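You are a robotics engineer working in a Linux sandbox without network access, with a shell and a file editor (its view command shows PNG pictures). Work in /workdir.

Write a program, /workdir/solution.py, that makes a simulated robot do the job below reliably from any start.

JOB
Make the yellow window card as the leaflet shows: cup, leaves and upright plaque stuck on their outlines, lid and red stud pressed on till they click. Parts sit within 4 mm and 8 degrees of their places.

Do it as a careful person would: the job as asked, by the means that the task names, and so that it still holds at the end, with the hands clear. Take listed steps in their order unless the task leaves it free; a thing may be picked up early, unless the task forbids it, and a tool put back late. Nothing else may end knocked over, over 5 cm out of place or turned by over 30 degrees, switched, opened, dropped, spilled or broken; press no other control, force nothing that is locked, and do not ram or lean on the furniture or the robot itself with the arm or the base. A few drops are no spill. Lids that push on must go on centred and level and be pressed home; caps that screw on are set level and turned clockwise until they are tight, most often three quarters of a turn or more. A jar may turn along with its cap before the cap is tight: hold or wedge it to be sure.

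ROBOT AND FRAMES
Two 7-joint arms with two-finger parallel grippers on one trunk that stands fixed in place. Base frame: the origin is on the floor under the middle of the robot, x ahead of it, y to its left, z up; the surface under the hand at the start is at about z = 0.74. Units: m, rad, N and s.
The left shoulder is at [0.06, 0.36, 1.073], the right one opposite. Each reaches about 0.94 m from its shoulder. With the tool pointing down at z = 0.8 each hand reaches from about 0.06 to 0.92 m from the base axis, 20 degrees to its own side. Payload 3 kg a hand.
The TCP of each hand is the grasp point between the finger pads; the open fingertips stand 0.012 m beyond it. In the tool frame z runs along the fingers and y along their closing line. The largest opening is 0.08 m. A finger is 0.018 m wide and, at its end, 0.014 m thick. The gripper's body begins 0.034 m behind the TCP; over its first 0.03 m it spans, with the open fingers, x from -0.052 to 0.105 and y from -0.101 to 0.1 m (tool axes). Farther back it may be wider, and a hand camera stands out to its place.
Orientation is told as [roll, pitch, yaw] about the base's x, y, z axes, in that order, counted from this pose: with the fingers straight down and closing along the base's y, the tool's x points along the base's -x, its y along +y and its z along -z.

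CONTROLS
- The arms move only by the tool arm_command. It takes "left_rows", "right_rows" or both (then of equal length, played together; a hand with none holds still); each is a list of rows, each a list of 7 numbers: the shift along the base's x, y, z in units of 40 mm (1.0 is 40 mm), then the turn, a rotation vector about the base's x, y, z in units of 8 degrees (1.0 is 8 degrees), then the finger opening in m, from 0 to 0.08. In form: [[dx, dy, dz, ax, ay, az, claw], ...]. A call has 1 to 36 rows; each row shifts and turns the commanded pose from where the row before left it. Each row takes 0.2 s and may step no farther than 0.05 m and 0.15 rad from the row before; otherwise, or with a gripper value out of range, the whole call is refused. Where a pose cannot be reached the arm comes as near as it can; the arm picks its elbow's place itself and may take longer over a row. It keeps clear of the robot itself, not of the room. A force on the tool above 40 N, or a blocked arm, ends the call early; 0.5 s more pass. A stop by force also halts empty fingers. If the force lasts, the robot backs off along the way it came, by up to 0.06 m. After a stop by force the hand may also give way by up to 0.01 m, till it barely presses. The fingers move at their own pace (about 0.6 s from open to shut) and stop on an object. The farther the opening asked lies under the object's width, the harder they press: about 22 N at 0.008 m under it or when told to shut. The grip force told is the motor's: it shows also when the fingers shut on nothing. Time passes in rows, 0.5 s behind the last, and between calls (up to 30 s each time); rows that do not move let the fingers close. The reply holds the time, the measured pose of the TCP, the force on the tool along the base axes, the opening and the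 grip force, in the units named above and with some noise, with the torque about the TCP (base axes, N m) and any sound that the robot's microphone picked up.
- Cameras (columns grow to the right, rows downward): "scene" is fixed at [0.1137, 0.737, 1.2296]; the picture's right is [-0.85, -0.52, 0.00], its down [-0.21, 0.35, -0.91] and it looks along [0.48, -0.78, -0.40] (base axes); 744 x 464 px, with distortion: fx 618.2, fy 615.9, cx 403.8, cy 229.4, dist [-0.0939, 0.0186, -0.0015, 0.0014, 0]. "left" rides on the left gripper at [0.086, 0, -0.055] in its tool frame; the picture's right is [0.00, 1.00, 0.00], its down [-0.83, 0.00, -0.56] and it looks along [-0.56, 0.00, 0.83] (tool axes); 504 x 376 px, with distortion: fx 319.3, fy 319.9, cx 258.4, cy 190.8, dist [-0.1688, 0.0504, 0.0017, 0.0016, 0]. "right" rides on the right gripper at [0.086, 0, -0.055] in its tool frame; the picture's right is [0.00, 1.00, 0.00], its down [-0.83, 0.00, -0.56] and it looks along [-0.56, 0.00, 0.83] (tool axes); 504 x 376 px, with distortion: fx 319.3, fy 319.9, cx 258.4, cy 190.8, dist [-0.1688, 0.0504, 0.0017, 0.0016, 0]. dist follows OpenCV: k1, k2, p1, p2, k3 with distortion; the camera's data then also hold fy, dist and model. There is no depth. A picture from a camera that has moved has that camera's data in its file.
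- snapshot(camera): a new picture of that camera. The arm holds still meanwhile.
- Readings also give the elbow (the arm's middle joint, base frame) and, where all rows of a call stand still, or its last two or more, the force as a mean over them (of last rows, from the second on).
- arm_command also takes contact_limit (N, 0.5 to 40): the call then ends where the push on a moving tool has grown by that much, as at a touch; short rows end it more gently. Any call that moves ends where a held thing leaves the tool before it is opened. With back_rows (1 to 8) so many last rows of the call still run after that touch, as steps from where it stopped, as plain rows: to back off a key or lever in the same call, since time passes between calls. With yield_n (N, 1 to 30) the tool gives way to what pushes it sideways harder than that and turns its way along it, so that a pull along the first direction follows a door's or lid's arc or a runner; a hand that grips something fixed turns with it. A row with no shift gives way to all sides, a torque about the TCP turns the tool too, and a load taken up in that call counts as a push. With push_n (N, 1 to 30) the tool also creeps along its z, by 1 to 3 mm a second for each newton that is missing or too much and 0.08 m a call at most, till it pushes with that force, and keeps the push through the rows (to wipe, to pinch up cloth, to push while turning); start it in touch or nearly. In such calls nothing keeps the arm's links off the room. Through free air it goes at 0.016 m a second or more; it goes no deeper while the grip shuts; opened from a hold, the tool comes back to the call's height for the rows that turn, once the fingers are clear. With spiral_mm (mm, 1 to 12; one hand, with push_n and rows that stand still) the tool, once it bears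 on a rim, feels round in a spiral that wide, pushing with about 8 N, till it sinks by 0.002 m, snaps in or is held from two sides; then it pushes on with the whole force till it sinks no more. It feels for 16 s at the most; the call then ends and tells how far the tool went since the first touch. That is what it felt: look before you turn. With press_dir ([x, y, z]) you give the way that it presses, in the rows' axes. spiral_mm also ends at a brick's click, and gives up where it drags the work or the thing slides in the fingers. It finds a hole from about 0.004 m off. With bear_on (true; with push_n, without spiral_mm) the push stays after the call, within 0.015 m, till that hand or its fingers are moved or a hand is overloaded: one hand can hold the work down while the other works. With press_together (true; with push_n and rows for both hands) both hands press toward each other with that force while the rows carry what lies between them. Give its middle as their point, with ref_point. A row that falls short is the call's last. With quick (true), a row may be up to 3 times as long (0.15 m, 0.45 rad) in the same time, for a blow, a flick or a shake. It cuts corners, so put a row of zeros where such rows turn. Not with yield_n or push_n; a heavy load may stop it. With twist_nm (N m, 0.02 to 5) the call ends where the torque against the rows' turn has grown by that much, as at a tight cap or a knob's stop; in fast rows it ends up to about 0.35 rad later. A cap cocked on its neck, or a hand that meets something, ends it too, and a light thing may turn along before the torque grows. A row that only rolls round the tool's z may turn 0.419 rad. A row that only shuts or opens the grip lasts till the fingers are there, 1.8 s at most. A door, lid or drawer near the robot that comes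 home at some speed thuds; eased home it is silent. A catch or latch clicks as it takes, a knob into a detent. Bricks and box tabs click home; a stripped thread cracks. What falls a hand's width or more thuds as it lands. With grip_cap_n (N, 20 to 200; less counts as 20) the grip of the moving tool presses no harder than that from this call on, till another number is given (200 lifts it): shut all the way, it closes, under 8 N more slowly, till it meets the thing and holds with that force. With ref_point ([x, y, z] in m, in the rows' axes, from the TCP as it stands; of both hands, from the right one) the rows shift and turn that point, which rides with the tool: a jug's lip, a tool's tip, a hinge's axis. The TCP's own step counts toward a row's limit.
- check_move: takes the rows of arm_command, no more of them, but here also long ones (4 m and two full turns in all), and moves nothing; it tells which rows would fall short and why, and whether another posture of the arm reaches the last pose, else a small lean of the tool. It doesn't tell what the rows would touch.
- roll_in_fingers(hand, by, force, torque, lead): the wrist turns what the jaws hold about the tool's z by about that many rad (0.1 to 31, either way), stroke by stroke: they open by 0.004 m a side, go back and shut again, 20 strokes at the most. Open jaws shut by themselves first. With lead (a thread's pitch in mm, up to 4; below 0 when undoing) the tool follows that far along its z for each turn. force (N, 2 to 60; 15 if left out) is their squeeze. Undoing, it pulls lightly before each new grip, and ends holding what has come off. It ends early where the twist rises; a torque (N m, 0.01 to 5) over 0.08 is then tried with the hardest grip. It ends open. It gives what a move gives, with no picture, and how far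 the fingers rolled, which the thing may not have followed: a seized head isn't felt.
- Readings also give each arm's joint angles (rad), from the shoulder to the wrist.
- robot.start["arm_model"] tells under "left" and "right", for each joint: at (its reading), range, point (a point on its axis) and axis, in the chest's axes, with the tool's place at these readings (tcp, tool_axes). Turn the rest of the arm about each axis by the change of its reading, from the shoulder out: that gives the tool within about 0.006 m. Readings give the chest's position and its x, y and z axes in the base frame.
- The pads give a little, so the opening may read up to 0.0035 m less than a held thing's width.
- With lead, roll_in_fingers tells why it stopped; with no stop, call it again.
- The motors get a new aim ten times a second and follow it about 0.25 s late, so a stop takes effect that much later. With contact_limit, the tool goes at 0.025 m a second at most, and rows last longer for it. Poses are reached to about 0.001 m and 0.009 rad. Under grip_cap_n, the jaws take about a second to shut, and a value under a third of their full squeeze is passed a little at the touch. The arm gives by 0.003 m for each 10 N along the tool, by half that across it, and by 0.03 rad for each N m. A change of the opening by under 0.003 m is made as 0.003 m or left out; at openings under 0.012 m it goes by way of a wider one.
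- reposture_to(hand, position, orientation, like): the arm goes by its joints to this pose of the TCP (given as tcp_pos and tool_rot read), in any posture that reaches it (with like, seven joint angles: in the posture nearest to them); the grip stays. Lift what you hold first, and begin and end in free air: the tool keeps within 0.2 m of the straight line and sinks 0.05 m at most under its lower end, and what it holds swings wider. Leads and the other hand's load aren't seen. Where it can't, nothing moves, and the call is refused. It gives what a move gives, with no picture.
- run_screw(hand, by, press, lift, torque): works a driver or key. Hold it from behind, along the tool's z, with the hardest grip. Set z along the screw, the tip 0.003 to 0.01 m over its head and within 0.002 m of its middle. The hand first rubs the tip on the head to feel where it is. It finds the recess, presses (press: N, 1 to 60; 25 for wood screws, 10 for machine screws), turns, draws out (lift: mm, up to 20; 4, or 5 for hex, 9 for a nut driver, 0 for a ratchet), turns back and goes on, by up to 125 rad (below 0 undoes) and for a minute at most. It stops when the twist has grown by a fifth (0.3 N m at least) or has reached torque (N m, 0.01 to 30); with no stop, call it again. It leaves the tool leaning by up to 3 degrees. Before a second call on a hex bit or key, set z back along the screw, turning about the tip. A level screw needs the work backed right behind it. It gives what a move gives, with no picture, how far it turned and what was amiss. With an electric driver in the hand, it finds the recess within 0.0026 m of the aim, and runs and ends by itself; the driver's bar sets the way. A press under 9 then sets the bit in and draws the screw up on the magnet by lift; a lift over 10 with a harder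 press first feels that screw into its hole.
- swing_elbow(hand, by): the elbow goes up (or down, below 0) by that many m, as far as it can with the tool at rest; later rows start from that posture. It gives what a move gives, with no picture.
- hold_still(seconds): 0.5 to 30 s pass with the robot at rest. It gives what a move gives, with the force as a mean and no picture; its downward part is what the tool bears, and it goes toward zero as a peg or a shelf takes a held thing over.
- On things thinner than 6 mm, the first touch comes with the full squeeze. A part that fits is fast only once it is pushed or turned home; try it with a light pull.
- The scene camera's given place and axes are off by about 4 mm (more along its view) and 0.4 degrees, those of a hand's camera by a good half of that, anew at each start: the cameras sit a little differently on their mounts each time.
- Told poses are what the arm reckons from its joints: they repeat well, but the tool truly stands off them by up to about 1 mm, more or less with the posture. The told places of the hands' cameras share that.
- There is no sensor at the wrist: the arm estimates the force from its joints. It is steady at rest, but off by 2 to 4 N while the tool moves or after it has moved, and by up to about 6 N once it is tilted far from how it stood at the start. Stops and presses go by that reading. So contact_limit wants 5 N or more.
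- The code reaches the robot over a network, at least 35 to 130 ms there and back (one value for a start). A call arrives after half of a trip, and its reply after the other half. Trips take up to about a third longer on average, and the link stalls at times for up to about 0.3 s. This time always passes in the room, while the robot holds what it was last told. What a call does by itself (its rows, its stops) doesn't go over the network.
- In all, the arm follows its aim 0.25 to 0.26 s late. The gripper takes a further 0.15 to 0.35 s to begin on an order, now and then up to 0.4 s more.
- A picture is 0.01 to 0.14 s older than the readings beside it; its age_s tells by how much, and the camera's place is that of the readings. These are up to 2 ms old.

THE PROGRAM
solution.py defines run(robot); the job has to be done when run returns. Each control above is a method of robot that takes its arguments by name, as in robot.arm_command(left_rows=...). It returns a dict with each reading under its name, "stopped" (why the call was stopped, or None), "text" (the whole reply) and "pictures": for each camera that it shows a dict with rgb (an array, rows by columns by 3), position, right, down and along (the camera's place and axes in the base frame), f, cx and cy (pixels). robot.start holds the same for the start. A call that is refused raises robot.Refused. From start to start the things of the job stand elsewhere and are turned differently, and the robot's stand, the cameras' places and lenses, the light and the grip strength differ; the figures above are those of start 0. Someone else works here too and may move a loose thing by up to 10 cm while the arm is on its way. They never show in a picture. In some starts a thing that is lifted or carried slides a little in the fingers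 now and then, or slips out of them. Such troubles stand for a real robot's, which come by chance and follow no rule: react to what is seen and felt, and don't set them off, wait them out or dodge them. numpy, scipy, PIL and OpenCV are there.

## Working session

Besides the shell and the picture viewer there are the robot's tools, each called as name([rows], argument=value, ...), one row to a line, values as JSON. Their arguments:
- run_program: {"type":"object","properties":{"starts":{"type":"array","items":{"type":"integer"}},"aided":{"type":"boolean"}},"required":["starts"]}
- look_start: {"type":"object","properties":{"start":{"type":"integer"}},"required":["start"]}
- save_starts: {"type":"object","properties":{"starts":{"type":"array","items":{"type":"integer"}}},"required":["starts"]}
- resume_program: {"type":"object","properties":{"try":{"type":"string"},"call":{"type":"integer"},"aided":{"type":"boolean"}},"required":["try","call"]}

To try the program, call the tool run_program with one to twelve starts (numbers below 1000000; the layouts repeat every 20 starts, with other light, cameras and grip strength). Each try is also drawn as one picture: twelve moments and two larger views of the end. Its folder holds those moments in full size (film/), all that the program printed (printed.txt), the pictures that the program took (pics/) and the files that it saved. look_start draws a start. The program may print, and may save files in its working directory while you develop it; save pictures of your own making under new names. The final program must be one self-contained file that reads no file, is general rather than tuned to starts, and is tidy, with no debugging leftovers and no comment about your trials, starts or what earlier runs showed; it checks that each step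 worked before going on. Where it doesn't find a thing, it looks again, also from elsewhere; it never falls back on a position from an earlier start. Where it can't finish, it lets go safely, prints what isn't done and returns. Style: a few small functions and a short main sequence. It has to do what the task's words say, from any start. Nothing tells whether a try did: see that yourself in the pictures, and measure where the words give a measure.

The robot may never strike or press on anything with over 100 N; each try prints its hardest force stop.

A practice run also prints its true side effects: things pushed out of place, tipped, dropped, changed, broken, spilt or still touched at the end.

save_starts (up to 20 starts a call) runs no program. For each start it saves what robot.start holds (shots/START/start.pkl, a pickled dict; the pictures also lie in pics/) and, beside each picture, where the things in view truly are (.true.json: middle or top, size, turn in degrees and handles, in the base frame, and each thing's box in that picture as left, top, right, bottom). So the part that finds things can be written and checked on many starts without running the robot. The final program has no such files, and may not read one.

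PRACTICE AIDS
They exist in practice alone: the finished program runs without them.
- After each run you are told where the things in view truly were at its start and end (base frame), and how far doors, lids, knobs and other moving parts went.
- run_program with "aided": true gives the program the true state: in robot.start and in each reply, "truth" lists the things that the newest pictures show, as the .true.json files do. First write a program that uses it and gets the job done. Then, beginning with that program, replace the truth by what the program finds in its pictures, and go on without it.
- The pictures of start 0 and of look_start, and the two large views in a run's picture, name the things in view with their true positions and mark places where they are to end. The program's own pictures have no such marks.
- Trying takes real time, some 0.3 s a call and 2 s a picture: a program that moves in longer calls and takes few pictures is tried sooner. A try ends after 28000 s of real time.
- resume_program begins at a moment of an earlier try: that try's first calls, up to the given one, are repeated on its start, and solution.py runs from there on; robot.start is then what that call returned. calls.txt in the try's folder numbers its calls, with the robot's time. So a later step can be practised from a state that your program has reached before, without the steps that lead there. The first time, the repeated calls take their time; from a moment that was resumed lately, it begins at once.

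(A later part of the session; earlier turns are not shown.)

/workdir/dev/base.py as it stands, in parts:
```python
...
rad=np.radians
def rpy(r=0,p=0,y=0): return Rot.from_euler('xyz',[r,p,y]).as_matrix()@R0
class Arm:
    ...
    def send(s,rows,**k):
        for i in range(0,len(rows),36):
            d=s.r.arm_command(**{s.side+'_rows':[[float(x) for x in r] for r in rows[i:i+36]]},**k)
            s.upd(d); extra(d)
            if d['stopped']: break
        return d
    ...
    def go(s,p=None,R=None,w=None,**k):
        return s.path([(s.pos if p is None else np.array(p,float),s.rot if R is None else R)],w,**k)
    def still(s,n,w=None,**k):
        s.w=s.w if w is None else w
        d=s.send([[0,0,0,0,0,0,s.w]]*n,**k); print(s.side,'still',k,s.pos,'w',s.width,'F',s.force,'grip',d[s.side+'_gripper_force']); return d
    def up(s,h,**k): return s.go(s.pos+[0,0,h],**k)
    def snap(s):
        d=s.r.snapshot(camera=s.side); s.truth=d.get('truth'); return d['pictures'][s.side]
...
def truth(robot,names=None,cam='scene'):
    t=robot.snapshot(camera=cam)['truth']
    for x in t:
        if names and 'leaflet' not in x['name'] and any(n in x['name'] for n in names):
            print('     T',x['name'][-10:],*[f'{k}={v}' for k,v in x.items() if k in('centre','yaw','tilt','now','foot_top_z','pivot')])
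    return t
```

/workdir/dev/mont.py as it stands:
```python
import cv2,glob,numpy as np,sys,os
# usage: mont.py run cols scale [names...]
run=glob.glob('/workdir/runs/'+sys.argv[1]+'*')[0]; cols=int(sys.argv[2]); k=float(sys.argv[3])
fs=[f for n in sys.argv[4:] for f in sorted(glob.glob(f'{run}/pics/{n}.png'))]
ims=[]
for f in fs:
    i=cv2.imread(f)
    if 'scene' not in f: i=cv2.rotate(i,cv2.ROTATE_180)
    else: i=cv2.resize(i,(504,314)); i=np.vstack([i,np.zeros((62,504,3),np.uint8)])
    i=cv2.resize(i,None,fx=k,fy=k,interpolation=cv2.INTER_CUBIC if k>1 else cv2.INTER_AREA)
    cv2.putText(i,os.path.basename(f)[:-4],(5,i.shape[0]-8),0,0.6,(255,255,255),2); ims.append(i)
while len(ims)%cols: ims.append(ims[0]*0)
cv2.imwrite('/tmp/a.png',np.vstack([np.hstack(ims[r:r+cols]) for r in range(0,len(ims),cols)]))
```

```bash
cd /workdir; cat runs/014_start0/printed.txt | head -70; ls runs/014_start0/pics
```

```text
     T indow card centre=[0.624, -0.101, 0.754] yaw=-89.0 tilt=0 foot_top_z=[0.75, 0.758]
     T ck-on leaf centre=[0.68, -0.235, 0.761] yaw=-90.0 tilt=0 foot_top_z=[0.758, 0.763]
     T ck-on leaf centre=[0.68, -0.305, 0.761] yaw=-90.0 tilt=0 foot_top_z=[0.758, 0.763]
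     T -on plaque centre=[0.6, -0.27, 0.761] yaw=-90.0 tilt=0 foot_top_z=[0.758, 0.763]
     T card cover centre=[0.616, -0.101, 0.753] pivot=[0.624, -0.051, 0.751] now=179.7
right go [ 0.68  -0.235  0.82 ] err [ 0.  -1.3 -0.8] ang 0.2 w 0.0304 F [-1.8  3.5  4.2] 
right go [ 0.68  -0.235  0.785] err [0.5 0.2 0.1] ang 0.2 w 0.0304 F [-0.2  2.6  2.2] 
right go [ 0.68   -0.235   0.7712] err [-0.9  0.3  0.2] ang 0.2 w 0.0304 F [-0.5  0.5  2.7] 
right still {'grip_cap_n': 20} [ 0.6795 -0.2347  0.7717] w 0.0116 F [-0.6  1.8  2.8] grip 22.1
right go [ 0.6795 -0.2347  0.8067] err [ 0.   0.  -0.2] ang 0.0 w 0.0116 F [-1.4  2.6  0.2] 
right go [ 0.5967 -0.0855  0.8008] err [-0.2 -0.5  0.7] ang 0.3 w 0.0116 F [-0.5  2.   2.1] 
right go [ 0.5967 -0.0855  0.7738] err [0.9 0.1 0.2] ang 0.3 w 0.0116 F [-2.4  1.3  2.9] 
right go [ 0.5967 -0.0855  0.7608] err [-0.2  0.1  5.6] ang 0.3 w 0.0116 F [-1.6  1.2  4.4] STOP
  dz [-0.0002  0.0001  0.0006]
right still {} [ 0.5965 -0.0854  0.7665] w 0.0205 F [-1.4  1.2  3.8] grip 0.0
right go [ 0.5965 -0.0854  0.8065] err [-0.2 -0.2 -0.1] ang 0.0 w 0.0205 F [0.2 2.3 1.1] 
     T indow card centre=[0.625, -0.101, 0.754] yaw=-89.0 tilt=0 foot_top_z=[0.75, 0.758]
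     T ck-on leaf centre=[0.597, -0.085, 0.756] yaw=-124.0 tilt=0 foot_top_z=[0.753, 0.758]
     T ck-on leaf centre=[0.68, -0.305, 0.761] yaw=-90.0 tilt=0 foot_top_z=[0.758, 0.763]
     T -on plaque centre=[0.6, -0.27, 0.761] yaw=-90.0 tilt=0 foot_top_z=[0.758, 0.763]
     T card cover centre=[0.616, -0.101, 0.753] pivot=[0.624, -0.051, 0.751] now=179.7
right go [ 0.68  -0.305  0.82 ] err [-0.1  0.1  0.6] ang 0.3 w 0.0304 F [-0.9  2.8  1.6] 
right go [ 0.68  -0.305  0.785] err [0.  0.  0.1] ang 0.4 w 0.0304 F [0.7 1.3 1.4] 
right go [ 0.68   -0.305   0.7712] err [-0.2 -0.2 -0.3] ang 0.2 w 0.0304 F [-0.6  1.4  2.5] 
right still {'grip_cap_n': 20} [ 0.6797 -0.3051  0.7709] w 0.0116 F [-0.6  1.7  2.2] grip 22.0
right go [ 0.6797 -0.3051  0.8059] err [-0.1 -0.2  0.1] ang 0.0 w 0.0116 F [0.2 1.8 1.1] 
right go [ 0.5922 -0.1146  0.8008] err [ 0.4 -0.  -0.4] ang 0.4 w 0.0116 F [-0.9  1.9  1.7] 
right go [ 0.5922 -0.1146  0.7738] err [-0.1 -0.  -0.2] ang 0.3 w 0.0116 F [-1.1  1.1  5.4] 
right go [ 0.5922 -0.1146  0.7608] err [1.  0.4 4.3] ang 0.3 w 0.0116 F [-1.7  2.1  8.6] 
  dz [ 0.001   0.0004 -0.0007]
right still {} [ 0.5933 -0.1142  0.7652] w 0.0195 F [-1.6  2.2  3.4] grip 0.0
right go [ 0.5933 -0.1142  0.8052] err [-1.  -0.5 -3.6] ang 0.0 w 0.0195 F [-0.3  2.8  0.8] 
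     T indow card centre=[0.625, -0.101, 0.754] yaw=-89.0 tilt=0 foot_top_z=[0.75, 0.758]
     T ck-on leaf centre=[0.598, -0.085, 0.756] yaw=-124.0 tilt=0 foot_top_z=[0.753, 0.758]
     T ck-on leaf centre=[0.593, -0.114, 0.756] yaw=-53.0 tilt=0 foot_top_z=[0.753, 0.758]
     T -on plaque centre=[0.6, -0.27, 0.761] yaw=-90.0 tilt=0 foot_top_z=[0.758, 0.763]
     T card cover centre=[0.617, -0.101, 0.753] pivot=[0.624, -0.051, 0.751] now=179.7
right go [ 0.6  -0.27  0.82] err [0.2 0.8 0.2] ang 0.4 w 0.0716 F [-0.8  0.7  0.9] 
right go [ 0.6   -0.27   0.785] err [0.8 0.3 0.3] ang 0.2 w 0.0716 F [0.  1.5 2.3] 
right go [ 0.6    -0.27    0.7712] err [-0.2  0.3 -0.3] ang 0.3 w 0.0716 F [-0.9  1.9  2.5] 
right still {'grip_cap_n': 20} [ 0.5993 -0.2699  0.771 ] w 0.0551 F [-0.7  1.3  2.5] grip 21.9
right go [ 0.5993 -0.2699  0.806 ] err [ 0.2 -0.1  0.1] ang 0.0 w 0.0551 F [-1.   2.6  1.7] 
right go [ 0.564  -0.102   0.8008] err [ 0.2  0.3 -0.8] ang 0.3 w 0.0551 F [-1.2  1.   1.3] 
right go [ 0.564  -0.102   0.7738] err [ 0.2 -0.5  0.5] ang 0.3 w 0.0551 F [0.4 1.1 3.6] 
right go [ 0.564  -0.102   0.7608] err [0.5 0.6 5.3] ang 0.3 w 0.0551 F [-3.   0.4 16.4] 
  dz [0.0005 0.0006 0.0003]
right still {} [ 0.5645 -0.1015  0.7663] w 0.064 F [-0.5  1.8  3.6] grip 0.1
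right go [ 0.5645 -0.1015  0.8063] err [-0.6 -0.6 -5.6] ang 0.0 w 0.064 F [-1.2  0.1 -0.8] 
     T indow card centre=[0.626, -0.1, 0.754] yaw=-89.0 tilt=0 foot_top_z=[0.75, 0.758]
     T ck-on leaf centre=[0.598, -0.085, 0.756] yaw=-124.0 tilt=0 foot_top_z=[0.753, 0.758]
     T ck-on leaf centre=[0.594, -0.114, 0.756] yaw=-53.0 tilt=0 foot_top_z=[0.753, 0.758]
     T -on plaque centre=[0.565, -0.101, 0.756] yaw=-89.0 tilt=0 foot_top_z=[0.753, 0.758]
     T card cover centre=[0.618, -0.1, 0.753] pivot=[0.625, -0.05, 0.751] now=179.7
right go [ 0.6202 -0.101   0.83  ] err [-0.5  0.1  0.7] ang 0.3 w 0.0799 F [-0.6  2.4  2.2] 
right go [ 0.654  -0.1005  0.8   ] err [-0.2  0.1 -0.6] ang 0.4 w 0.0749 F [-1.8  2.1  2.1] 
right go [ 0.654  -0.1005  0.773 ] err [0.8 0.4 0.9] ang 0.3 w 0.0749 F [-1.2  2.1  1.8] 
right still {} [ 0.6543 -0.0999  0.7736] w 0.0545 F [1.2 2.9 2.5] grip 22.3
right go [ 0.6543 -0.0999  0.9236] err [-0.4 -0.6  0.2] ang 0.1 w 0.0545 F [-1.7  1.4 -0.3] 
     T indow card centre=[0.625, -0.101, 0.904] yaw=-89.0 tilt=0 foot_top_z=[0.9, 0.908]
     T ck-on leaf centre=[0.597, -0.085, 0.906] yaw=-124.0 tilt=0 foot_top_z=[0.903, 0.908]
     T ck-on leaf centre=[0.593, -0.114, 0.906] yaw=-53.0 tilt=0 foot_top_z=[0.903, 0.909]
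     T -on plaque centre=[0.564, -0.101, 0.906] yaw=-89.0 tilt=0 foot_top_z=[0.903, 0.909]
     T card cover centre=[0.616, -0.101, 0.903] pivot=[0.624, -0.051, 0.902] now=179.7
   >> heard: thud
right go [ 0.6539 -0.1005  0.9238] err [ 0.6  0.2 -0.4] ang 0.3 w 0.0545 F [-0.1  2.5  4.2] 
     T indow card centre=[0.625, -0.082, 0.917] yaw=-90.0 tilt=70 foot_top_z=[0.868, 0.966]
     T ck-on leaf centre=[0.598, -0.079, 0.933] yaw=-153.0 tilt=70 foot_top_z=[0.919, 0.948]
     T ck-on leaf centre=[0.546, -0.195, 0.752] yaw=121.0 tilt=0 foot_top_z=[0.75, 0.755]
     T -on plaque centre=[0.564, -0.085, 0.918] yaw=-90.0 tilt=70 foot_top_z=[0.891, 0.946]
     T card cover centre=[0.617, -0.081, 0.917] pivot=[0.625, -0.063, 0.963] now=179.7
139_right.json
139_right.png
140_scene.json
140_scene.png
147_right.json
147_right.png
150_right.json
150_right.png
154_scene.json
154_scene.png
160_right.json
160_right.png
164_right.json
164_right.png
168_scene.json
168_scene.png
175_right.json
175_right.png
178_right.json
178_right.png
182_scene.json
182_scene.png
184_right.json
184_right.png
189_scene.json
189_scene.png
191_scene.json
191_scene.png
192_right.json
192_right.png
198_scene.json
198_scene.png
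```

View /workdir/runs/014_start0/film.png

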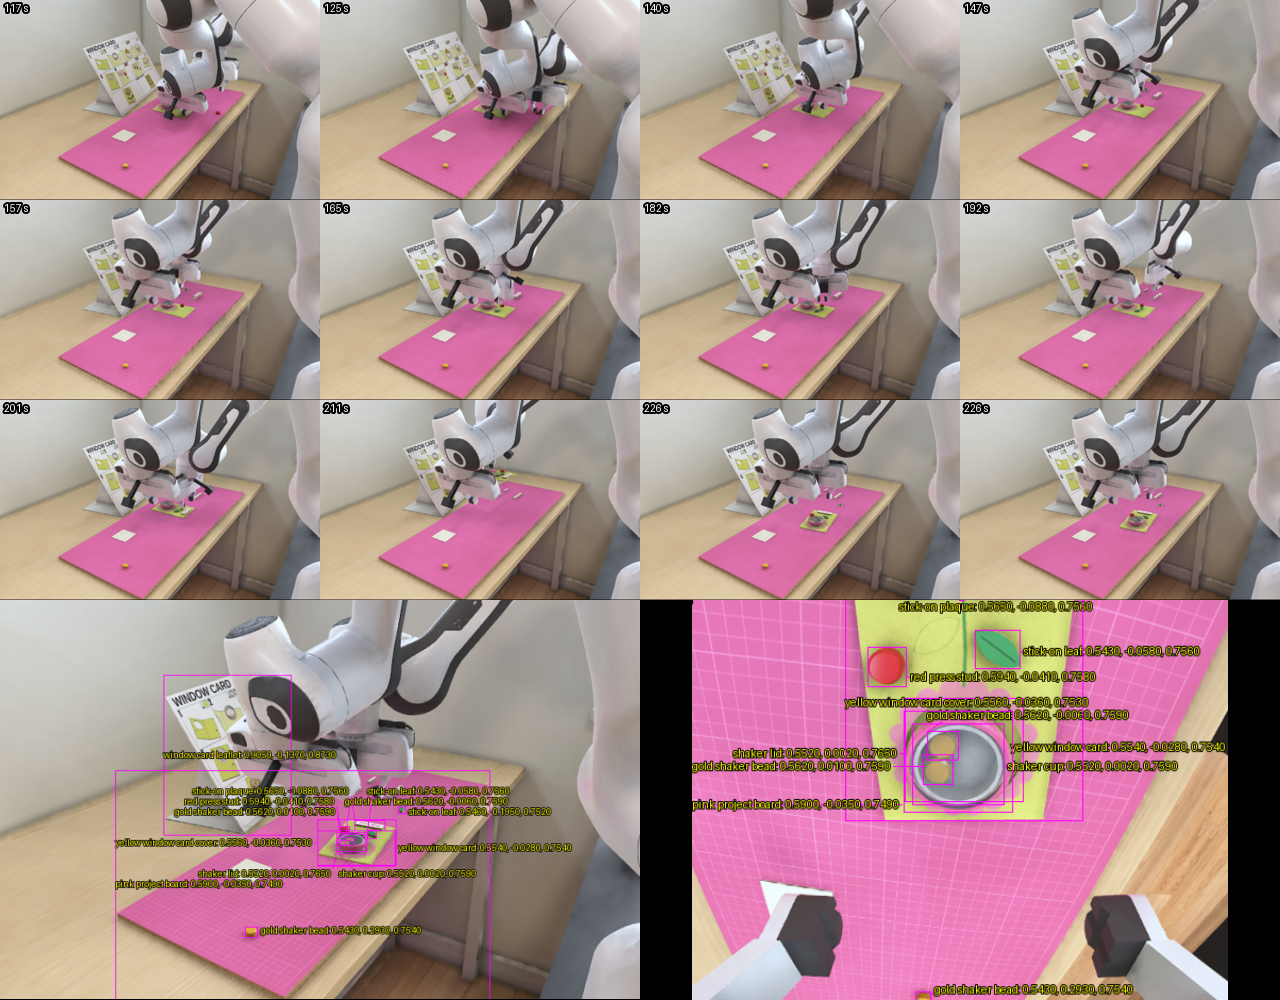

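```bash
cd /workdir
sed -n 30,56p runs/006_start0/calls.txt | cut -c1-200; echo; sed -n 84,116p runs/013_start0/calls.txt | cut -c1-200; echo; tail -20 runs/014_start0/calls.txt | cut -c1-200; cat runs/013_start0/printed.txt | cut -c1-180
```

```text
30 48.4 s arm_command
31 49.8 s arm_command
32 51.4 s arm_command
33 54.2 s arm_command
34 55.6 s arm_command
35 57.0 s arm_command
36 58.0 s arm_command
37 58.1 s snapshot
38 58.2 s snapshot
39 61.3 s arm_command
40 62.9 s arm_command
41 64.3 s arm_command
42 65.8 s arm_command
43 68.6 s arm_command
44 69.9 s arm_command
45 71.9 s arm_command
46 72.0 s snapshot
47 72.1 s snapshot
48 75.2 s arm_command
49 75.3 s snapshot
50 77.4 s arm_command
51 78.4 s arm_command
52 78.5 s snapshot
53 78.6 s snapshot

84 117.0 s snapshot
85 118.7 s arm_command
86 118.8 s snapshot
87 120.3 s arm_command
88 121.3 s arm_command
89 123.2 s arm_command
90 124.6 s arm_command
91 125.6 s arm_command
92 125.7 s snapshot
93 125.8 s snapshot
94 127.3 s arm_command
95 128.3 s arm_command
96 128.4 s snapshot
97 129.6 s arm_command
98 129.8 s snapshot
99 131.8 s arm_command
100 131.9 s snapshot
101 132.1 s snapshot
102 134.5 s arm_command
103 134.6 s snapshot
104 134.7 s snapshot
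105 137.0 s arm_command
106 138.0 s arm_command
107 138.1 s snapshot
108 140.2 s arm_command
109 142.7 s arm_command
110 142.9 s snapshot
111 146.1 s arm_command
112 146.9 s arm_command
113 147.0 s snapshot

150 197.7 s arm_command
151 199.4 s arm_command
152 201.0 s arm_command
153 201.1 s snapshot
154 202.7 s arm_command
155 202.8 s snapshot
156 204.3 s arm_command
157 205.5 s arm_command
158 207.4 s arm_command
159 211.3 s arm_command
160 211.3 s snapshot
161 215.1 s arm_command
162 215.2 s snapshot
163 215.3 s snapshot
164 219.1 s arm_command
165 220.8 s arm_command
166 223.1 s arm_command
167 224.5 s arm_command
168 225.7 s arm_command
169 225.8 s snapshot
     T indow card centre=[0.623, -0.101, 0.754] yaw=-89.0 tilt=0 foot_top_z=[0.75, 0.758]
     T press stud centre=[0.453, -0.159, 0.755] yaw=50.0 tilt=0 foot_top_z=[0.75, 0.76]
     T card cover centre=[0.614, -0.101, 0.752] pivot=[0.622, -0.051, 0.751] now=180.1
right go [ 0.4539 -0.2109  0.8358] err [ 0.6 -0.   0.5] ang 0.3 w 0.0353 F [0.9 0.6 3.3] 
right go [ 0.453  -0.1609  0.7958] err [-0.4 -0.2 -0.3] ang 0.4 w 0.0353 F [-1.  -0.6  3.1] 
right go [ 0.453  -0.1609  0.7658] err [-0.   0.3 -0. ] ang 0.2 w 0.0353 F [0.9 0.8 3.3] 
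right still {'grip_cap_n': 30} [ 0.453  -0.1607  0.7659] w 0.0162 F [1.  0.8 3.3] grip 22.2
right go [ 0.453  -0.1607  0.8159] err [-0.1 -0.6 -0.3] ang 0.1 w 0.0162 F [-0.5  1.9  1.2] 
     T indow card centre=[0.623, -0.101, 0.754] yaw=-89.0 tilt=0 foot_top_z=[0.75, 0.758]
     T press stud centre=[0.453, -0.159, 0.805] yaw=50.0 tilt=0 foot_top_z=[0.8, 0.81]
     T card cover centre=[0.615, -0.101, 0.752] pivot=[0.623, -0.051, 0.751] now=180.1
right go [ 0.6047 -0.2012  0.8284] err [1.2 0.  0.5] ang 0.2 w 0.0162 F [0.1 1.5 0.9] 
right go [ 0.6039 -0.1512  0.8084] err [-0.9  0.1 -0.1] ang 0.1 w 0.0162 F [-0.9  2.   2.7] 
right go [ 0.6037 -0.1412  0.7804] err [ 0.1  0.2 -0.1] ang 0.2 w 0.0162 F [-0.2  2.1  2.8] 
[1.6, 1.3, 7.3] [1.5, 1.6, 6.5]
right go [ 0.6037 -0.1412  0.7644] err [0.3 0.8 5.8] ang 0.1 w 0.0162 F [0.4 1.7 5. ] STOP
     T indow card centre=[0.623, -0.101, 0.754] yaw=-89.0 tilt=0 foot_top_z=[0.75, 0.758]
     T press stud centre=[0.604, -0.138, 0.759] yaw=50.0 tilt=0 foot_top_z=[0.754, 0.764]
     T card cover centre=[0.615, -0.101, 0.752] pivot=[0.623, -0.051, 0.751] now=180.0
   >> heard: snap
right go [ 0.604  -0.1404  0.7552] err [ 0.3 -0.2 11.2] ang 0.4 w 0.0162 F [-1.2  1.1  8.3] STOP
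     T indow card centre=[0.624, -0.101, 0.754] yaw=-89.0 tilt=0 foot_top_z=[0.75, 0.758]
     T press stud centre=[0.604, -0.139, 0.758] yaw=50.0 tilt=0 foot_top_z=[0.753, 0.763]
     T card cover centre=[0.615, -0.101, 0.752] pivot=[0.623, -0.051, 0.751] now=180.1
right still {} [ 0.6042 -0.1406  0.7666] w 0.03 F [-1.4  1.7  3.6] grip 0.1
right go [ 0.6044 -0.1506  0.8066] err [-0.6 -0.4 -1.3] ang 0.5 w 0.0304 F [0.3 0.6 1.5] 
     T indow card centre=[0.625, -0.101, 0.754] yaw=-89.0 tilt=0 foot_top_z=[0.75, 0.758]
     T press stud centre=[0.605, -0.139, 0.758] yaw=50.0 tilt=0 foot_top_z=[0.753, 0.763]
     T card cover centre=[0.616, -0.101, 0.752] pivot=[0.624, -0.051, 0.751] now=179.9
left go [ 0.5592 -0.0635  0.7974] err [ 1.  -0.3  0.4] ang 0.1 w 0.0 F [ 1.1  1.2 -0.6] 
left go [0.5567 0.1362 0.8978] err [ 0.6 -0.6  0.9] ang 0.0 w 0.0 F [ 0.8  0.  -0.3] 
     T indow card centre=[0.624, -0.101, 0.754] yaw=-89.0 tilt=0 foot_top_z=[0.75, 0.758]
     T press stud centre=[0.605, -0.139, 0.758] yaw=50.0 tilt=0 foot_top_z=[0.753, 0.763]
     T card cover centre=[0.616, -0.101, 0.753] pivot=[0.624, -0.051, 0.751] now=179.7
right go [ 0.6135 -0.101   0.8683] err [-0.3 -0.7  0. ] ang 0.2 w 0.0799 F [-2.4  1.6  2.3] 
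right go [ 0.6192 -0.101   0.83  ] err [-0.1  0.8  0.9] ang 0.2 w 0.0799 F [0.  1.9 2.9] 
```

```bash
cd /workdir; python dev/mont.py 014 3 1 '139*' '147*' '150*' '160*' '164*' '175*' '178*' '184*' '192*'
```

```text
(no output)
```

View /tmp/a.png

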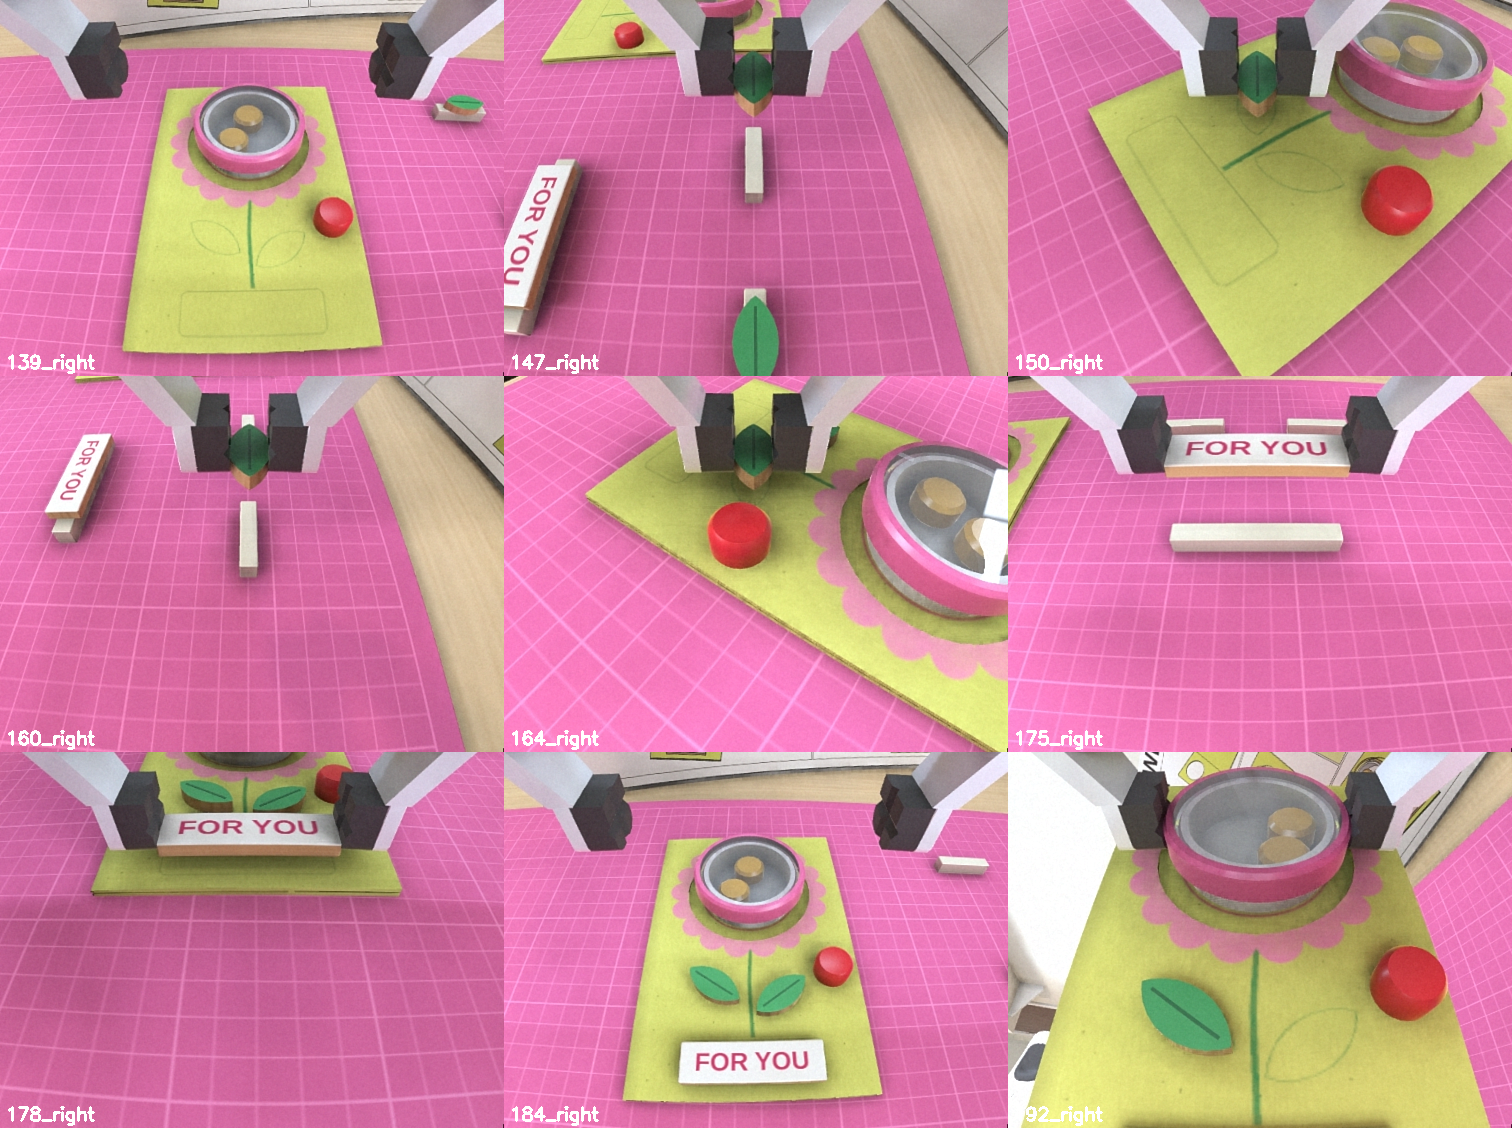

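```bash
cd /workdir; cat > dev/e7.py <<'E'
def run(robot):
    L=Arm(robot,'left'); R=rpy()
    T=lambda:truth(robot,['cup','lid'])
    for off in [0.004,0.003,0.0025,0.002,0.0015,0.001,0]:
        L.go([L.pos[0],L.pos[1],0.79],R,step=0.01); t=T()
        cup=[x for x in t if 'cup' in x['name']][0]; lid=[x for x in t if 'lid' in x['name']][0]
        p=L.pos+np.array(cup['centre'])-lid['centre']+[off,0,0]; p[2]=0.785
        print('OFF',off)
        L.go(p,R); L.go(p-[0,0,0.015],R,step=0.002,contact_limit=6); T()
        d=L.go(L.pos-[0,0,0.015],R,step=0.002,contact_limit=25); T()
        if d.get('heard'): break
        L.send([[0,0,0.1,0,0,0,0]]*3)
E
cat dev/base.py dev/e7.py > solution.py
```

```text
(no output)
```

resume_program(try="006_start0", call=43, aided=true)

```text
start 0: the program ran to its end; ended at 99 s after 31 calls; force stops 0; side effects: wcard lid is still touched; picture: runs/015_start0/film.png
truly, at the start (base frame, m): yellow window card middle [0.62, -0.085, 0.754], turned -90.0 degrees; shaker cup middle [0.584, 0.134, 0.758], turned -61.0 degrees; gold shaker bead middle [0.506, -0.082, 0.754], turned -30.0 degrees; gold shaker bead middle [0.529, 0.123, 0.754], turned -92.0 degrees; gold shaker bead middle [0.472, 0.286, 0.754], turned 14.0 degrees; stick-on leaf middle [0.68, -0.235, 0.761], turned -90.0 degrees; stick-on leaf middle [0.68, -0.305, 0.761], turned -90.0 degrees; stick-on plaque middle [0.6, -0.27, 0.761], turned -90.0 degrees; shaker lid middle [0.67, 0.319, 0.755], turned 59.0 degrees; red press stud middle [0.453, -0.159, 0.755], turned 50.0 degrees; yellow window card cover middle [0.611, 0.014, 0.76], turned to 11.0 degrees (shut 180.0, open 0.0); pink project board middle [0.59, -0.035, 0.749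], turned -90.0 degrees; window card leaflet middle [0.905, -0.137, 0.873], turned -79.0 degrees
truly, at the end (base frame, m): yellow window card middle [0.621, -0.085, 0.754], turned -90.0 degrees; shaker cup middle [0.651, -0.085, 0.759], turned -60.0 degrees; gold shaker bead middle [0.662, -0.085, 0.759], turned -31.0 degrees; gold shaker bead middle [0.646, -0.078, 0.759], turned -88.0 degrees; gold shaker bead middle [0.543, 0.293, 0.754], turned 30.0 degrees; stick-on leaf middle [0.68, -0.235, 0.761], turned -90.0 degrees; stick-on leaf middle [0.68, -0.305, 0.761], turned -90.0 degrees; stick-on plaque middle [0.6, -0.27, 0.761], turned -90.0 degrees; shaker lid middle [0.651, -0.085, 0.765], turned 56.0 degrees; red press stud middle [0.453, -0.159, 0.755], turned 50.0 degrees; pink project board middle [0.59, -0.035, 0.749], turned -90.0 degrees; yellow window card cover middle [0.612, 0.014, 0.762], turned to 13.1 degrees (shut 180.0, open 0.0); window card leaflet middle [0.905, -0.137, 0.873], turned -79.0 degrees
truly, parts that move: yellow window card cover turns from 180 (shut) to 0 (open) degrees: 11 at the start, 11 to 13.1 on the way, 13.1 at the end
003
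left go [ 0.6518 -0.0845  0.785 ] err [-0.2 -0.2  0.4] ang 0.4 w 0.0545 F [ 1.6 -0.8  1.6] 
left go [ 0.6518 -0.0845  0.77  ] err [ 0.9 -0.3  6.7] ang 0.2 w 0.0545 F [1.1 0.2 3. ] STOP
     T shaker cup centre=[0.649, -0.084, 0.759] yaw=-60.0 tilt=0 foot_top_z=[0.751, 0.768]
     T shaker lid centre=[0.653, -0.085, 0.77] yaw=58.0 tilt=13 foot_top_z=[0.756, 0.783]
left go [ 0.6527 -0.0848  0.7617] err [ 0.5  0.1 14.4] ang 0.5 w 0.0545 F [ 2.3 -1.8  4.5] STOP
     T shaker cup centre=[0.649, -0.084, 0.759] yaw=-60.0 tilt=0 foot_top_z=[0.751, 0.768]
     T shaker lid centre=[0.654, -0.085, 0.769] yaw=58.0 tilt=12 foot_top_z=[0.756, 0.782]
left go [ 0.6513 -0.0841  0.79  ] err [ 0.1 -0.4 -0.6] ang 0.5 w 0.0545 F [ 3.4 -1.1  0.8] 
     T shaker cup centre=[0.648, -0.084, 0.76] yaw=-60.0 tilt=0 foot_top_z=[0.751, 0.768]
     T shaker lid centre=[0.652, -0.084, 0.782] yaw=58.0 tilt=13 foot_top_z=[0.769, 0.795]
OFF 0.0025
left go [ 0.6499 -0.0845  0.785 ] err [ 0.6 -0.3  0.4] ang 0.4 w 0.0545 F [ 2.2 -0.9 -0.1] 
left go [ 0.6499 -0.0845  0.77  ] err [ 0.1 -0.5  7.3] ang 0.5 w 0.0545 F [2.3 0.4 3.2] STOP
     T shaker cup centre=[0.648, -0.084, 0.759] yaw=-60.0 tilt=0 foot_top_z=[0.751, 0.768]
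     T shaker lid centre=[0.65, -0.085, 0.77] yaw=57.0 tilt=12 foot_top_z=[0.757, 0.783]
left go [ 0.65   -0.085   0.7623] err [ 0.9  0.  13.6] ang 0.5 w 0.0545 F [0.5 2.6 6.8] STOP
     T shaker cup centre=[0.648, -0.084, 0.759] yaw=-60.0 tilt=0 foot_top_z=[0.751, 0.768]
     T shaker lid centre=[0.651, -0.085, 0.769] yaw=58.0 tilt=11 foot_top_z=[0.757, 0.781]
left go [ 0.6494 -0.0844  0.79  ] err [ 0.3 -0.8  0.8] ang 0.2 w 0.0545 F [1.5 1.2 0.3] 
     T shaker cup centre=[0.648, -0.084, 0.76] yaw=-60.0 tilt=0 foot_top_z=[0.751, 0.768]
     T shaker lid centre=[0.65, -0.085, 0.783] yaw=57.0 tilt=11 foot_top_z=[0.771, 0.796]
OFF 0.002
left go [ 0.6497 -0.0842  0.785 ] err [ 0.7  1.1 -0.2] ang 0.2 w 0.0545 F [2.1 0.4 1.2] 
left go [ 0.6497 -0.0842  0.77  ] err [0.3 0.  6.8] ang 0.4 w 0.0545 F [2.2 0.5 2.6] STOP
     T shaker cup centre=[0.648, -0.084, 0.759] yaw=-60.0 tilt=0 foot_top_z=[0.751, 0.768]
     T shaker lid centre=[0.65, -0.084, 0.769] yaw=58.0 tilt=10 foot_top_z=[0.758, 0.781]
   >> heard: snap
left go [ 0.65   -0.0842  0.7618] err [ 0.6 -0.5 10. ] ang 0.5 w 0.0545 F [-3.1  4.  19.9] 
     T shaker cup centre=[0.651, -0.085, 0.759] yaw=-60.0 tilt=0 foot_top_z=[0.751, 0.767]
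     T shaker lid centre=[0.651, -0.085, 0.765] yaw=56.0 tilt=1 foot_top_z=[0.76, 0.77]
```

```bash
cd /workdir; cat > dev/e8.py <<'E'
def run(robot):
    A=Arm(robot,'right'); R=A.rot
    T=lambda:truth(robot,['window card','stud'])
    for off in [0.0035,0.003,0.0025,0.002,0.0015,0.001,0]:
        A.go([A.pos[0],A.pos[1],0.782],R,step=0.01); t=T()
        card=[x for x in t if x['name']=='yellow window card'][0]; st=[x for x in t if 'stud' in x['name']][0]
        a=rad(card['yaw']); u=np.array([np.cos(a),np.sin(a),0]); v=np.array([-np.sin(a),np.cos(a),0])
        post=np.array(card['centre'])+u*0.038-v*0.02
        p=A.pos+post-st['centre']+[0,off,0]; p[2]=0.779
        print('OFF',off)
        A.go(p,R); A.go(p-[0,0,0.015],R,step=0.002,contact_limit=6); T(); A.snap()
        d=A.go(A.pos-[0,0,0.015],R,step=0.002,contact_limit=25); T()
        if d.get('heard'): break
        A.send([[0,0,0.1,0,0,0,0]]*3)
E
cat dev/base.py dev/e8.py > solution.py
```

```text
(no output)
```

resume_program(try="013_start0", call=97, aided=true)

```text
start 0: the program ran to its end; ended at 136 s after 8 calls; force stops 0; side effects: wcard cover is still touched; wcard stud is still touched; picture: runs/016_start0/film.png
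truly, at the start (base frame, m): yellow window card middle [0.62, -0.085, 0.754], turned -90.0 degrees; shaker cup middle [0.584, 0.134, 0.758], turned -61.0 degrees; gold shaker bead middle [0.506, -0.082, 0.754], turned -30.0 degrees; gold shaker bead middle [0.529, 0.123, 0.754], turned -92.0 degrees; gold shaker bead middle [0.472, 0.286, 0.754], turned 14.0 degrees; stick-on leaf middle [0.68, -0.235, 0.761], turned -90.0 degrees; stick-on leaf middle [0.68, -0.305, 0.761], turned -90.0 degrees; stick-on plaque middle [0.6, -0.27, 0.761], turned -90.0 degrees; shaker lid middle [0.67, 0.319, 0.755], turned 59.0 degrees; red press stud middle [0.453, -0.159, 0.755], turned 50.0 degrees; yellow window card cover middle [0.611, 0.014, 0.76], turned to 11.0 degrees (shut 180.0, open 0.0); pink project board middle [0.59, -0.035, 0.749], turned -90.0 degrees; window card leaflet middle [0.905, -0.137, 0.873], turned -79.0 degrees
truly, at the end (base frame, m): yellow window card middle [0.625, -0.098, 0.754], turned -88.0 degrees; shaker cup middle [0.655, -0.097, 0.759], turned -58.0 degrees; gold shaker bead middle [0.665, -0.097, 0.759], turned -27.0 degrees; gold shaker bead middle [0.543, 0.293, 0.754], turned 30.0 degrees; stick-on leaf middle [0.68, -0.235, 0.761], turned -90.0 degrees; stick-on leaf middle [0.68, -0.305, 0.761], turned -90.0 degrees; shaker lid middle [0.655, -0.097, 0.765], turned 60.0 degrees; red press stud middle [0.606, -0.136, 0.757], turned 47.0 degrees; yellow window card cover middle [0.616, -0.098, 0.752], turned to 180.1 degrees (shut 180.0, open 0.0); pink project board middle [0.59, -0.035, 0.749], turned -90.0 degrees; window card leaflet middle [0.905, -0.137, 0.873], turned -79.0 degrees
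truly, parts that move: yellow window card cover turns from 180 (shut) to 0 (open) degrees: 11 at the start, 11 to 180.1 on the way, 180.1 at the end
right go [ 0.6039 -0.1409  0.782 ] err [-0.3 -0.2  0.2] ang 0.2 w 0.0162 F [-0.3  2.   2.6] 
     T indow card centre=[0.623, -0.101, 0.754] yaw=-89.0 tilt=0 foot_top_z=[0.75, 0.758]
     T press stud centre=[0.603, -0.139, 0.771] yaw=50.0 tilt=0 foot_top_z=[0.766, 0.776]
     T card cover centre=[0.615, -0.101, 0.752] pivot=[0.623, -0.051, 0.751] now=180.1
OFF 0.0035
right go [ 0.6043 -0.1379  0.779 ] err [ 0.2 -0.4 -0.6] ang 0.1 w 0.0162 F [-0.4  1.6  3.4] 
right go [ 0.6043 -0.1379  0.764 ] err [0.6 0.2 9.3] ang 0.2 w 0.0162 F [-0.4  2.2  4.6] STOP
     T indow card centre=[0.623, -0.101, 0.754] yaw=-89.0 tilt=0 foot_top_z=[0.75, 0.758]
     T press stud centre=[0.605, -0.136, 0.762] yaw=50.0 tilt=0 foot_top_z=[0.758, 0.767]
     T card cover centre=[0.615, -0.101, 0.752] pivot=[0.622, -0.051, 0.751] now=180.1
   >> heard: snap
right go [ 0.6049 -0.1377  0.7583] err [0.7 0.4 7.9] ang 0.3 w 0.0162 F [-3.4  0.8 22.1] 
     T indow card centre=[0.625, -0.098, 0.754] yaw=-88.0 tilt=0 foot_top_z=[0.749, 0.758]
     T press stud centre=[0.606, -0.136, 0.757] yaw=47.0 tilt=0 foot_top_z=[0.752, 0.762]
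     T card cover centre=[0.616, -0.098, 0.752] pivot=[0.623, -0.048, 0.751] now=180.1
```

```bash
cd /workdir; cat runs/016_start0/printed.txt | grep -v "card cover" | cut -c1-160
```

```text
right go [ 0.6039 -0.1409  0.782 ] err [-0.3 -0.2  0.2] ang 0.2 w 0.0162 F [-0.3  2.   2.6] 
     T indow card centre=[0.623, -0.101, 0.754] yaw=-89.0 tilt=0 foot_top_z=[0.75, 0.758]
     T press stud centre=[0.603, -0.139, 0.771] yaw=50.0 tilt=0 foot_top_z=[0.766, 0.776]
OFF 0.0035
right go [ 0.6043 -0.1379  0.779 ] err [ 0.2 -0.4 -0.6] ang 0.1 w 0.0162 F [-0.4  1.6  3.4] 
right go [ 0.6043 -0.1379  0.764 ] err [0.6 0.2 9.3] ang 0.2 w 0.0162 F [-0.4  2.2  4.6] STOP
     T indow card centre=[0.623, -0.101, 0.754] yaw=-89.0 tilt=0 foot_top_z=[0.75, 0.758]
     T press stud centre=[0.605, -0.136, 0.762] yaw=50.0 tilt=0 foot_top_z=[0.758, 0.767]
   >> heard: snap
right go [ 0.6049 -0.1377  0.7583] err [0.7 0.4 7.9] ang 0.3 w 0.0162 F [-3.4  0.8 22.1] 
     T indow card centre=[0.625, -0.098, 0.754] yaw=-88.0 tilt=0 foot_top_z=[0.749, 0.758]
     T press stud centre=[0.606, -0.136, 0.757] yaw=47.0 tilt=0 foot_top_z=[0.752, 0.762]
```

```bash
cd /workdir; cat > dev/e9.py <<'E'
def run(robot):
    Rr=Arm(robot,'right')
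    T=lambda:truth(robot,['window card','leaf','plaque'])
    t=T()
    card=[x for x in t if x['name']=='yellow window card'][0]
    a=rad(card['yaw']); u=np.array([np.cos(a),np.sin(a),0]); v=np.array([-np.sin(a),np.cos(a),0]); z=np.array([0,0,1.])
    C=np.array([*card['centre'][:2],0.7526]); da=a+np.pi/2
    Q=rpy(0,0,rad(35)+da); p=C+u*0.013-v*0.032+z*0.017
    Rr.go(p+z*0.03,Q,w=0.0,hold=3); Rr.go(p+z*0.006,Q,step=0.01); Rr.go(p-z*0.01,Q,step=0.002,contact_limit=8); print('dz',Rr.pos-p); Rr.still(3); Rr.up(0.04,step=0.01); T()
    p=C+v*0.03; Q=rpy(0,0,da)
    Rr.go([p[0],p[1],0.8],Q,w=0.075,hold=3); Rr.go([p[0],p[1],0.773],Q,step=0.01); Rr.still(2,w=0); Rr.up(0.15,step=0.01); T()
    Rr.go(Rr.pos,rpy(rad(70),0,da),hold=5); T(); Rr.snap()
E
cat dev/base.py dev/e9.py > solution.py
```

```text
(no output)
```

resume_program(try="014_start0", call=153, aided=true)

```text
start 0: the program ran to its end; ended at 222 s after 15 calls; force stops 0; side effects: wcard tipped; wcard lid is still touched; picture: runs/017_start0/film.png
truly, at the start (base frame, m): yellow window card middle [0.62, -0.085, 0.754], turned -90.0 degrees; shaker cup middle [0.584, 0.134, 0.758], turned -61.0 degrees; gold shaker bead middle [0.506, -0.082, 0.754], turned -30.0 degrees; gold shaker bead middle [0.529, 0.123, 0.754], turned -92.0 degrees; gold shaker bead middle [0.472, 0.286, 0.754], turned 14.0 degrees; stick-on leaf middle [0.68, -0.235, 0.761], turned -90.0 degrees; stick-on leaf middle [0.68, -0.305, 0.761], turned -90.0 degrees; stick-on plaque middle [0.6, -0.27, 0.761], turned -90.0 degrees; shaker lid middle [0.67, 0.319, 0.755], turned 59.0 degrees; red press stud middle [0.453, -0.159, 0.755], turned 50.0 degrees; yellow window card cover middle [0.611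, 0.014, 0.76], turned to 11.0 degrees (shut 180.0, open 0.0); pink project board middle [0.59, -0.035, 0.749], turned -90.0 degrees; window card leaflet middle [0.905, -0.137, 0.873], turned -79.0 degrees
truly, at the end (base frame, m): yellow window card middle [0.624, -0.085, 0.917], turned -87.0 degrees; shaker cup middle [0.654, -0.089, 0.919], turned -28.0 degrees; gold shaker bead middle [0.661, -0.092, 0.908], turned -4.0 degrees; gold shaker bead middle [0.645, -0.092, 0.911], turned -95.0 degrees; gold shaker bead middle [0.543, 0.293, 0.754], turned 30.0 degrees; stick-on leaf middle [0.596, -0.082, 0.933], turned -151.0 degrees; stick-on leaf middle [0.592, -0.092, 0.907], turned -23.0 degrees; stick-on plaque middle [0.562, -0.202, 0.752], turned 90.0 degrees; shaker lid middle [0.655, -0.095, 0.921], turned 31.0 degrees; red press stud middle [0.605, -0.103, 0.884], turned 24.0 degrees; yellow window card cover middle [0.615, -0.084, 0.917], turned to 179.7 degrees (shut 180.0, open 0.0); pink project board middle [0.59, -0.035, 0.749], turned -90.0 degrees; window card leaflet middle [0.905, -0.137, 0.873], turned -79.0 degrees
truly, parts that move: yellow window card cover turns from 180 (shut) to 0 (open) degrees: 11 at the start, 11 to 180.1 on the way, 179.7 at the end
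tre=[0.596, -0.088, 0.756] yaw=-123.0 tilt=0 foot_top_z=[0.753, 0.758]
     T ck-on leaf centre=[0.593, -0.116, 0.756] yaw=-52.0 tilt=0 foot_top_z=[0.753, 0.758]
     T -on plaque centre=[0.564, -0.104, 0.756] yaw=-88.0 tilt=0 foot_top_z=[0.753, 0.758]
     T card cover centre=[0.616, -0.103, 0.753] pivot=[0.622, -0.053, 0.751] now=179.7
right go [ 0.5935 -0.1171  0.7996] err [-0.1 -0.2  0.9] ang 0.4 w 0.0 F [0.3 2.3 1.6] 
right go [ 0.5935 -0.1171  0.7756] err [ 0.3  0.  -0. ] ang 0.3 w 0.0 F [0.2 1.7 3. ] 
right go [ 0.5935 -0.1171  0.7596] err [ 0.3 -0.2 10.5] ang 0.2 w 0.0 F [-0.6  2.9  4.4] STOP
dz [ 0.0003 -0.0002  0.0005]
right still {} [ 0.5937 -0.1172  0.7701] w 0.0 F [-0.6  3.   4.3] grip 17.5
right go [ 0.5937 -0.1172  0.8101] err [-0.3 -0.1 -1.1] ang 0.1 w 0.0 F [-0.8  2.1  0.6] 
     T indow card centre=[0.625, -0.103, 0.754] yaw=-88.0 tilt=0 foot_top_z=[0.75, 0.758]
     T ck-on leaf centre=[0.596, -0.088, 0.756] yaw=-123.0 tilt=0 foot_top_z=[0.753, 0.758]
     T ck-on leaf centre=[0.592, -0.116, 0.756] yaw=-52.0 tilt=0 foot_top_z=[0.753, 0.758]
     T -on plaque centre=[0.564, -0.104, 0.756] yaw=-88.0 tilt=0 foot_top_z=[0.753, 0.758]
     T card cover centre=[0.616, -0.103, 0.753] pivot=[0.622, -0.053, 0.751] now=179.7
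right go [ 0.655 -0.102  0.8  ] err [0.1 0.5 1. ] ang 0.3 w 0.0749 F [-1.3  1.8  2.7] 
right go [ 0.655 -0.102  0.773] err [ 0.4 -0.4  0.4] ang 0.3 w 0.0749 F [2.5 1.  2.8] 
right still {} [ 0.6552 -0.1024  0.7734] w 0.0548 F [2.1 1.2 2.8] grip 21.6
right go [ 0.6552 -0.1024  0.9234] err [ 0.3  0.  -0.6] ang 0.0 w 0.0548 F [-1.2  2.1  0.6] 
     T indow card centre=[0.625, -0.103, 0.904] yaw=-88.0 tilt=0 foot_top_z=[0.9, 0.908]
     T ck-on leaf centre=[0.596, -0.088, 0.905] yaw=-123.0 tilt=0 foot_top_z=[0.903, 0.908]
     T ck-on leaf centre=[0.592, -0.116, 0.905] yaw=-52.0 tilt=0 foot_top_z=[0.903, 0.908]
     T -on plaque centre=[0.564, -0.104, 0.905] yaw=-88.0 tilt=0 foot_top_z=[0.903, 0.908]
     T card cover centre=[0.616, -0.103, 0.902] pivot=[0.623, -0.053, 0.901] now=179.7
right go [ 0.6555 -0.1024  0.9228] err [0.3 0.2 1. ] ang 0.2 w 0.0548 F [-0.3  0.7  4.2] 
     T indow card centre=[0.624, -0.085, 0.917] yaw=-87.0 tilt=70 foot_top_z=[0.869, 0.966]
     T ck-on leaf centre=[0.596, -0.082, 0.933] yaw=-151.0 tilt=70 foot_top_z=[0.918, 0.948]
     T -on plaque centre=[0.562, -0.202, 0.752] yaw=90.0 tilt=180 foot_top_z=[0.75, 0.755]
     T card cover centre=[0.615, -0.084, 0.917] pivot=[0.623, -0.066, 0.963] now=179.7
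```

```bash
cd /workdir; sed -n 136,150p runs/014_start0/calls.txt; cat > dev/e10.py <<'E'
def run(robot):
    Rr=Arm(robot,'right')
    T=lambda:truth(robot,['window card','plaque'])
    def frame():
        t=T()
        card=[x for x in t if x['name']=='yellow window card'][0]
        a=rad(card['yaw']); u=np.array([np.cos(a),np.sin(a),0]); v=np.array([-np.sin(a),np.cos(a),0])
        return np.array([*card['centre'][:2],0.7526]),u,v,a+np.pi/2,card['centre'][2]
    z=np.array([0,0,1.]); C,u,v,da,_=frame()
    src=[0.6,-0.27]; Q=rpy()
    Rr.go([*src,0.82],Q,w=0.072); Rr.go([*src,0.785],Q); Rr.go([*src,0.7715],Q,step=0.005,hold=2); Rr.still(2,w=0,grip_cap_n=20); Rr.up(0.035,step=0.005)
    Q=rpy(0,0,da); p=C-v*0.06+z*0.0135
    Rr.go(p+z*0.035,Q); Rr.go(p+z*0.008,Q,step=0.01); Rr.go(p+z*0.001,Q,step=0.002); Rr.still(2,w=0.066)
    for F in [3,5,7,10,14,18,22]:
        print('FORCE',F)
        Rr.go(p+z*0.02,Q,step=0.01); Rr.still(3,w=0); Rr.go(p+z*0.006,Q,step=0.005,hold=3); print(Rr.d.get('right_mean force'))
        Rr.still(6,push_n=F); print(Rr.d.get('right_mean force'))
        Rr.send([[0,0,0.25,0,0,0,0]]*3); Rr.still(3,w=0.066)
        C,u,v,da,_=frame(); p=C-v*0.06+z*0.0135
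        Rr.go(p+z*0.008,Q,step=0.01); Rr.go(p+z*0.0005,Q,step=0.003); Rr.still(2,w=0); Rr.go(p+z*0.008,Q,step=0.003)
        h=frame()[-1]
        Rr.go(p+z*0.001,Q,step=0.002); Rr.still(2,w=0.066)
        if h>0.756: break
E
cat dev/base.py dev/e10.py > solution.py
```

```text
136 176.2 s snapshot
137 178.2 s arm_command
138 180.1 s arm_command
139 181.7 s arm_command
140 181.8 s snapshot
141 185.8 s arm_command
142 186.6 s arm_command
143 188.2 s arm_command
144 190.2 s arm_command
145 192.4 s arm_command
146 192.5 s snapshot
147 194.1 s arm_command
148 195.6 s arm_command
149 195.7 s snapshot
150 197.7 s arm_command
```

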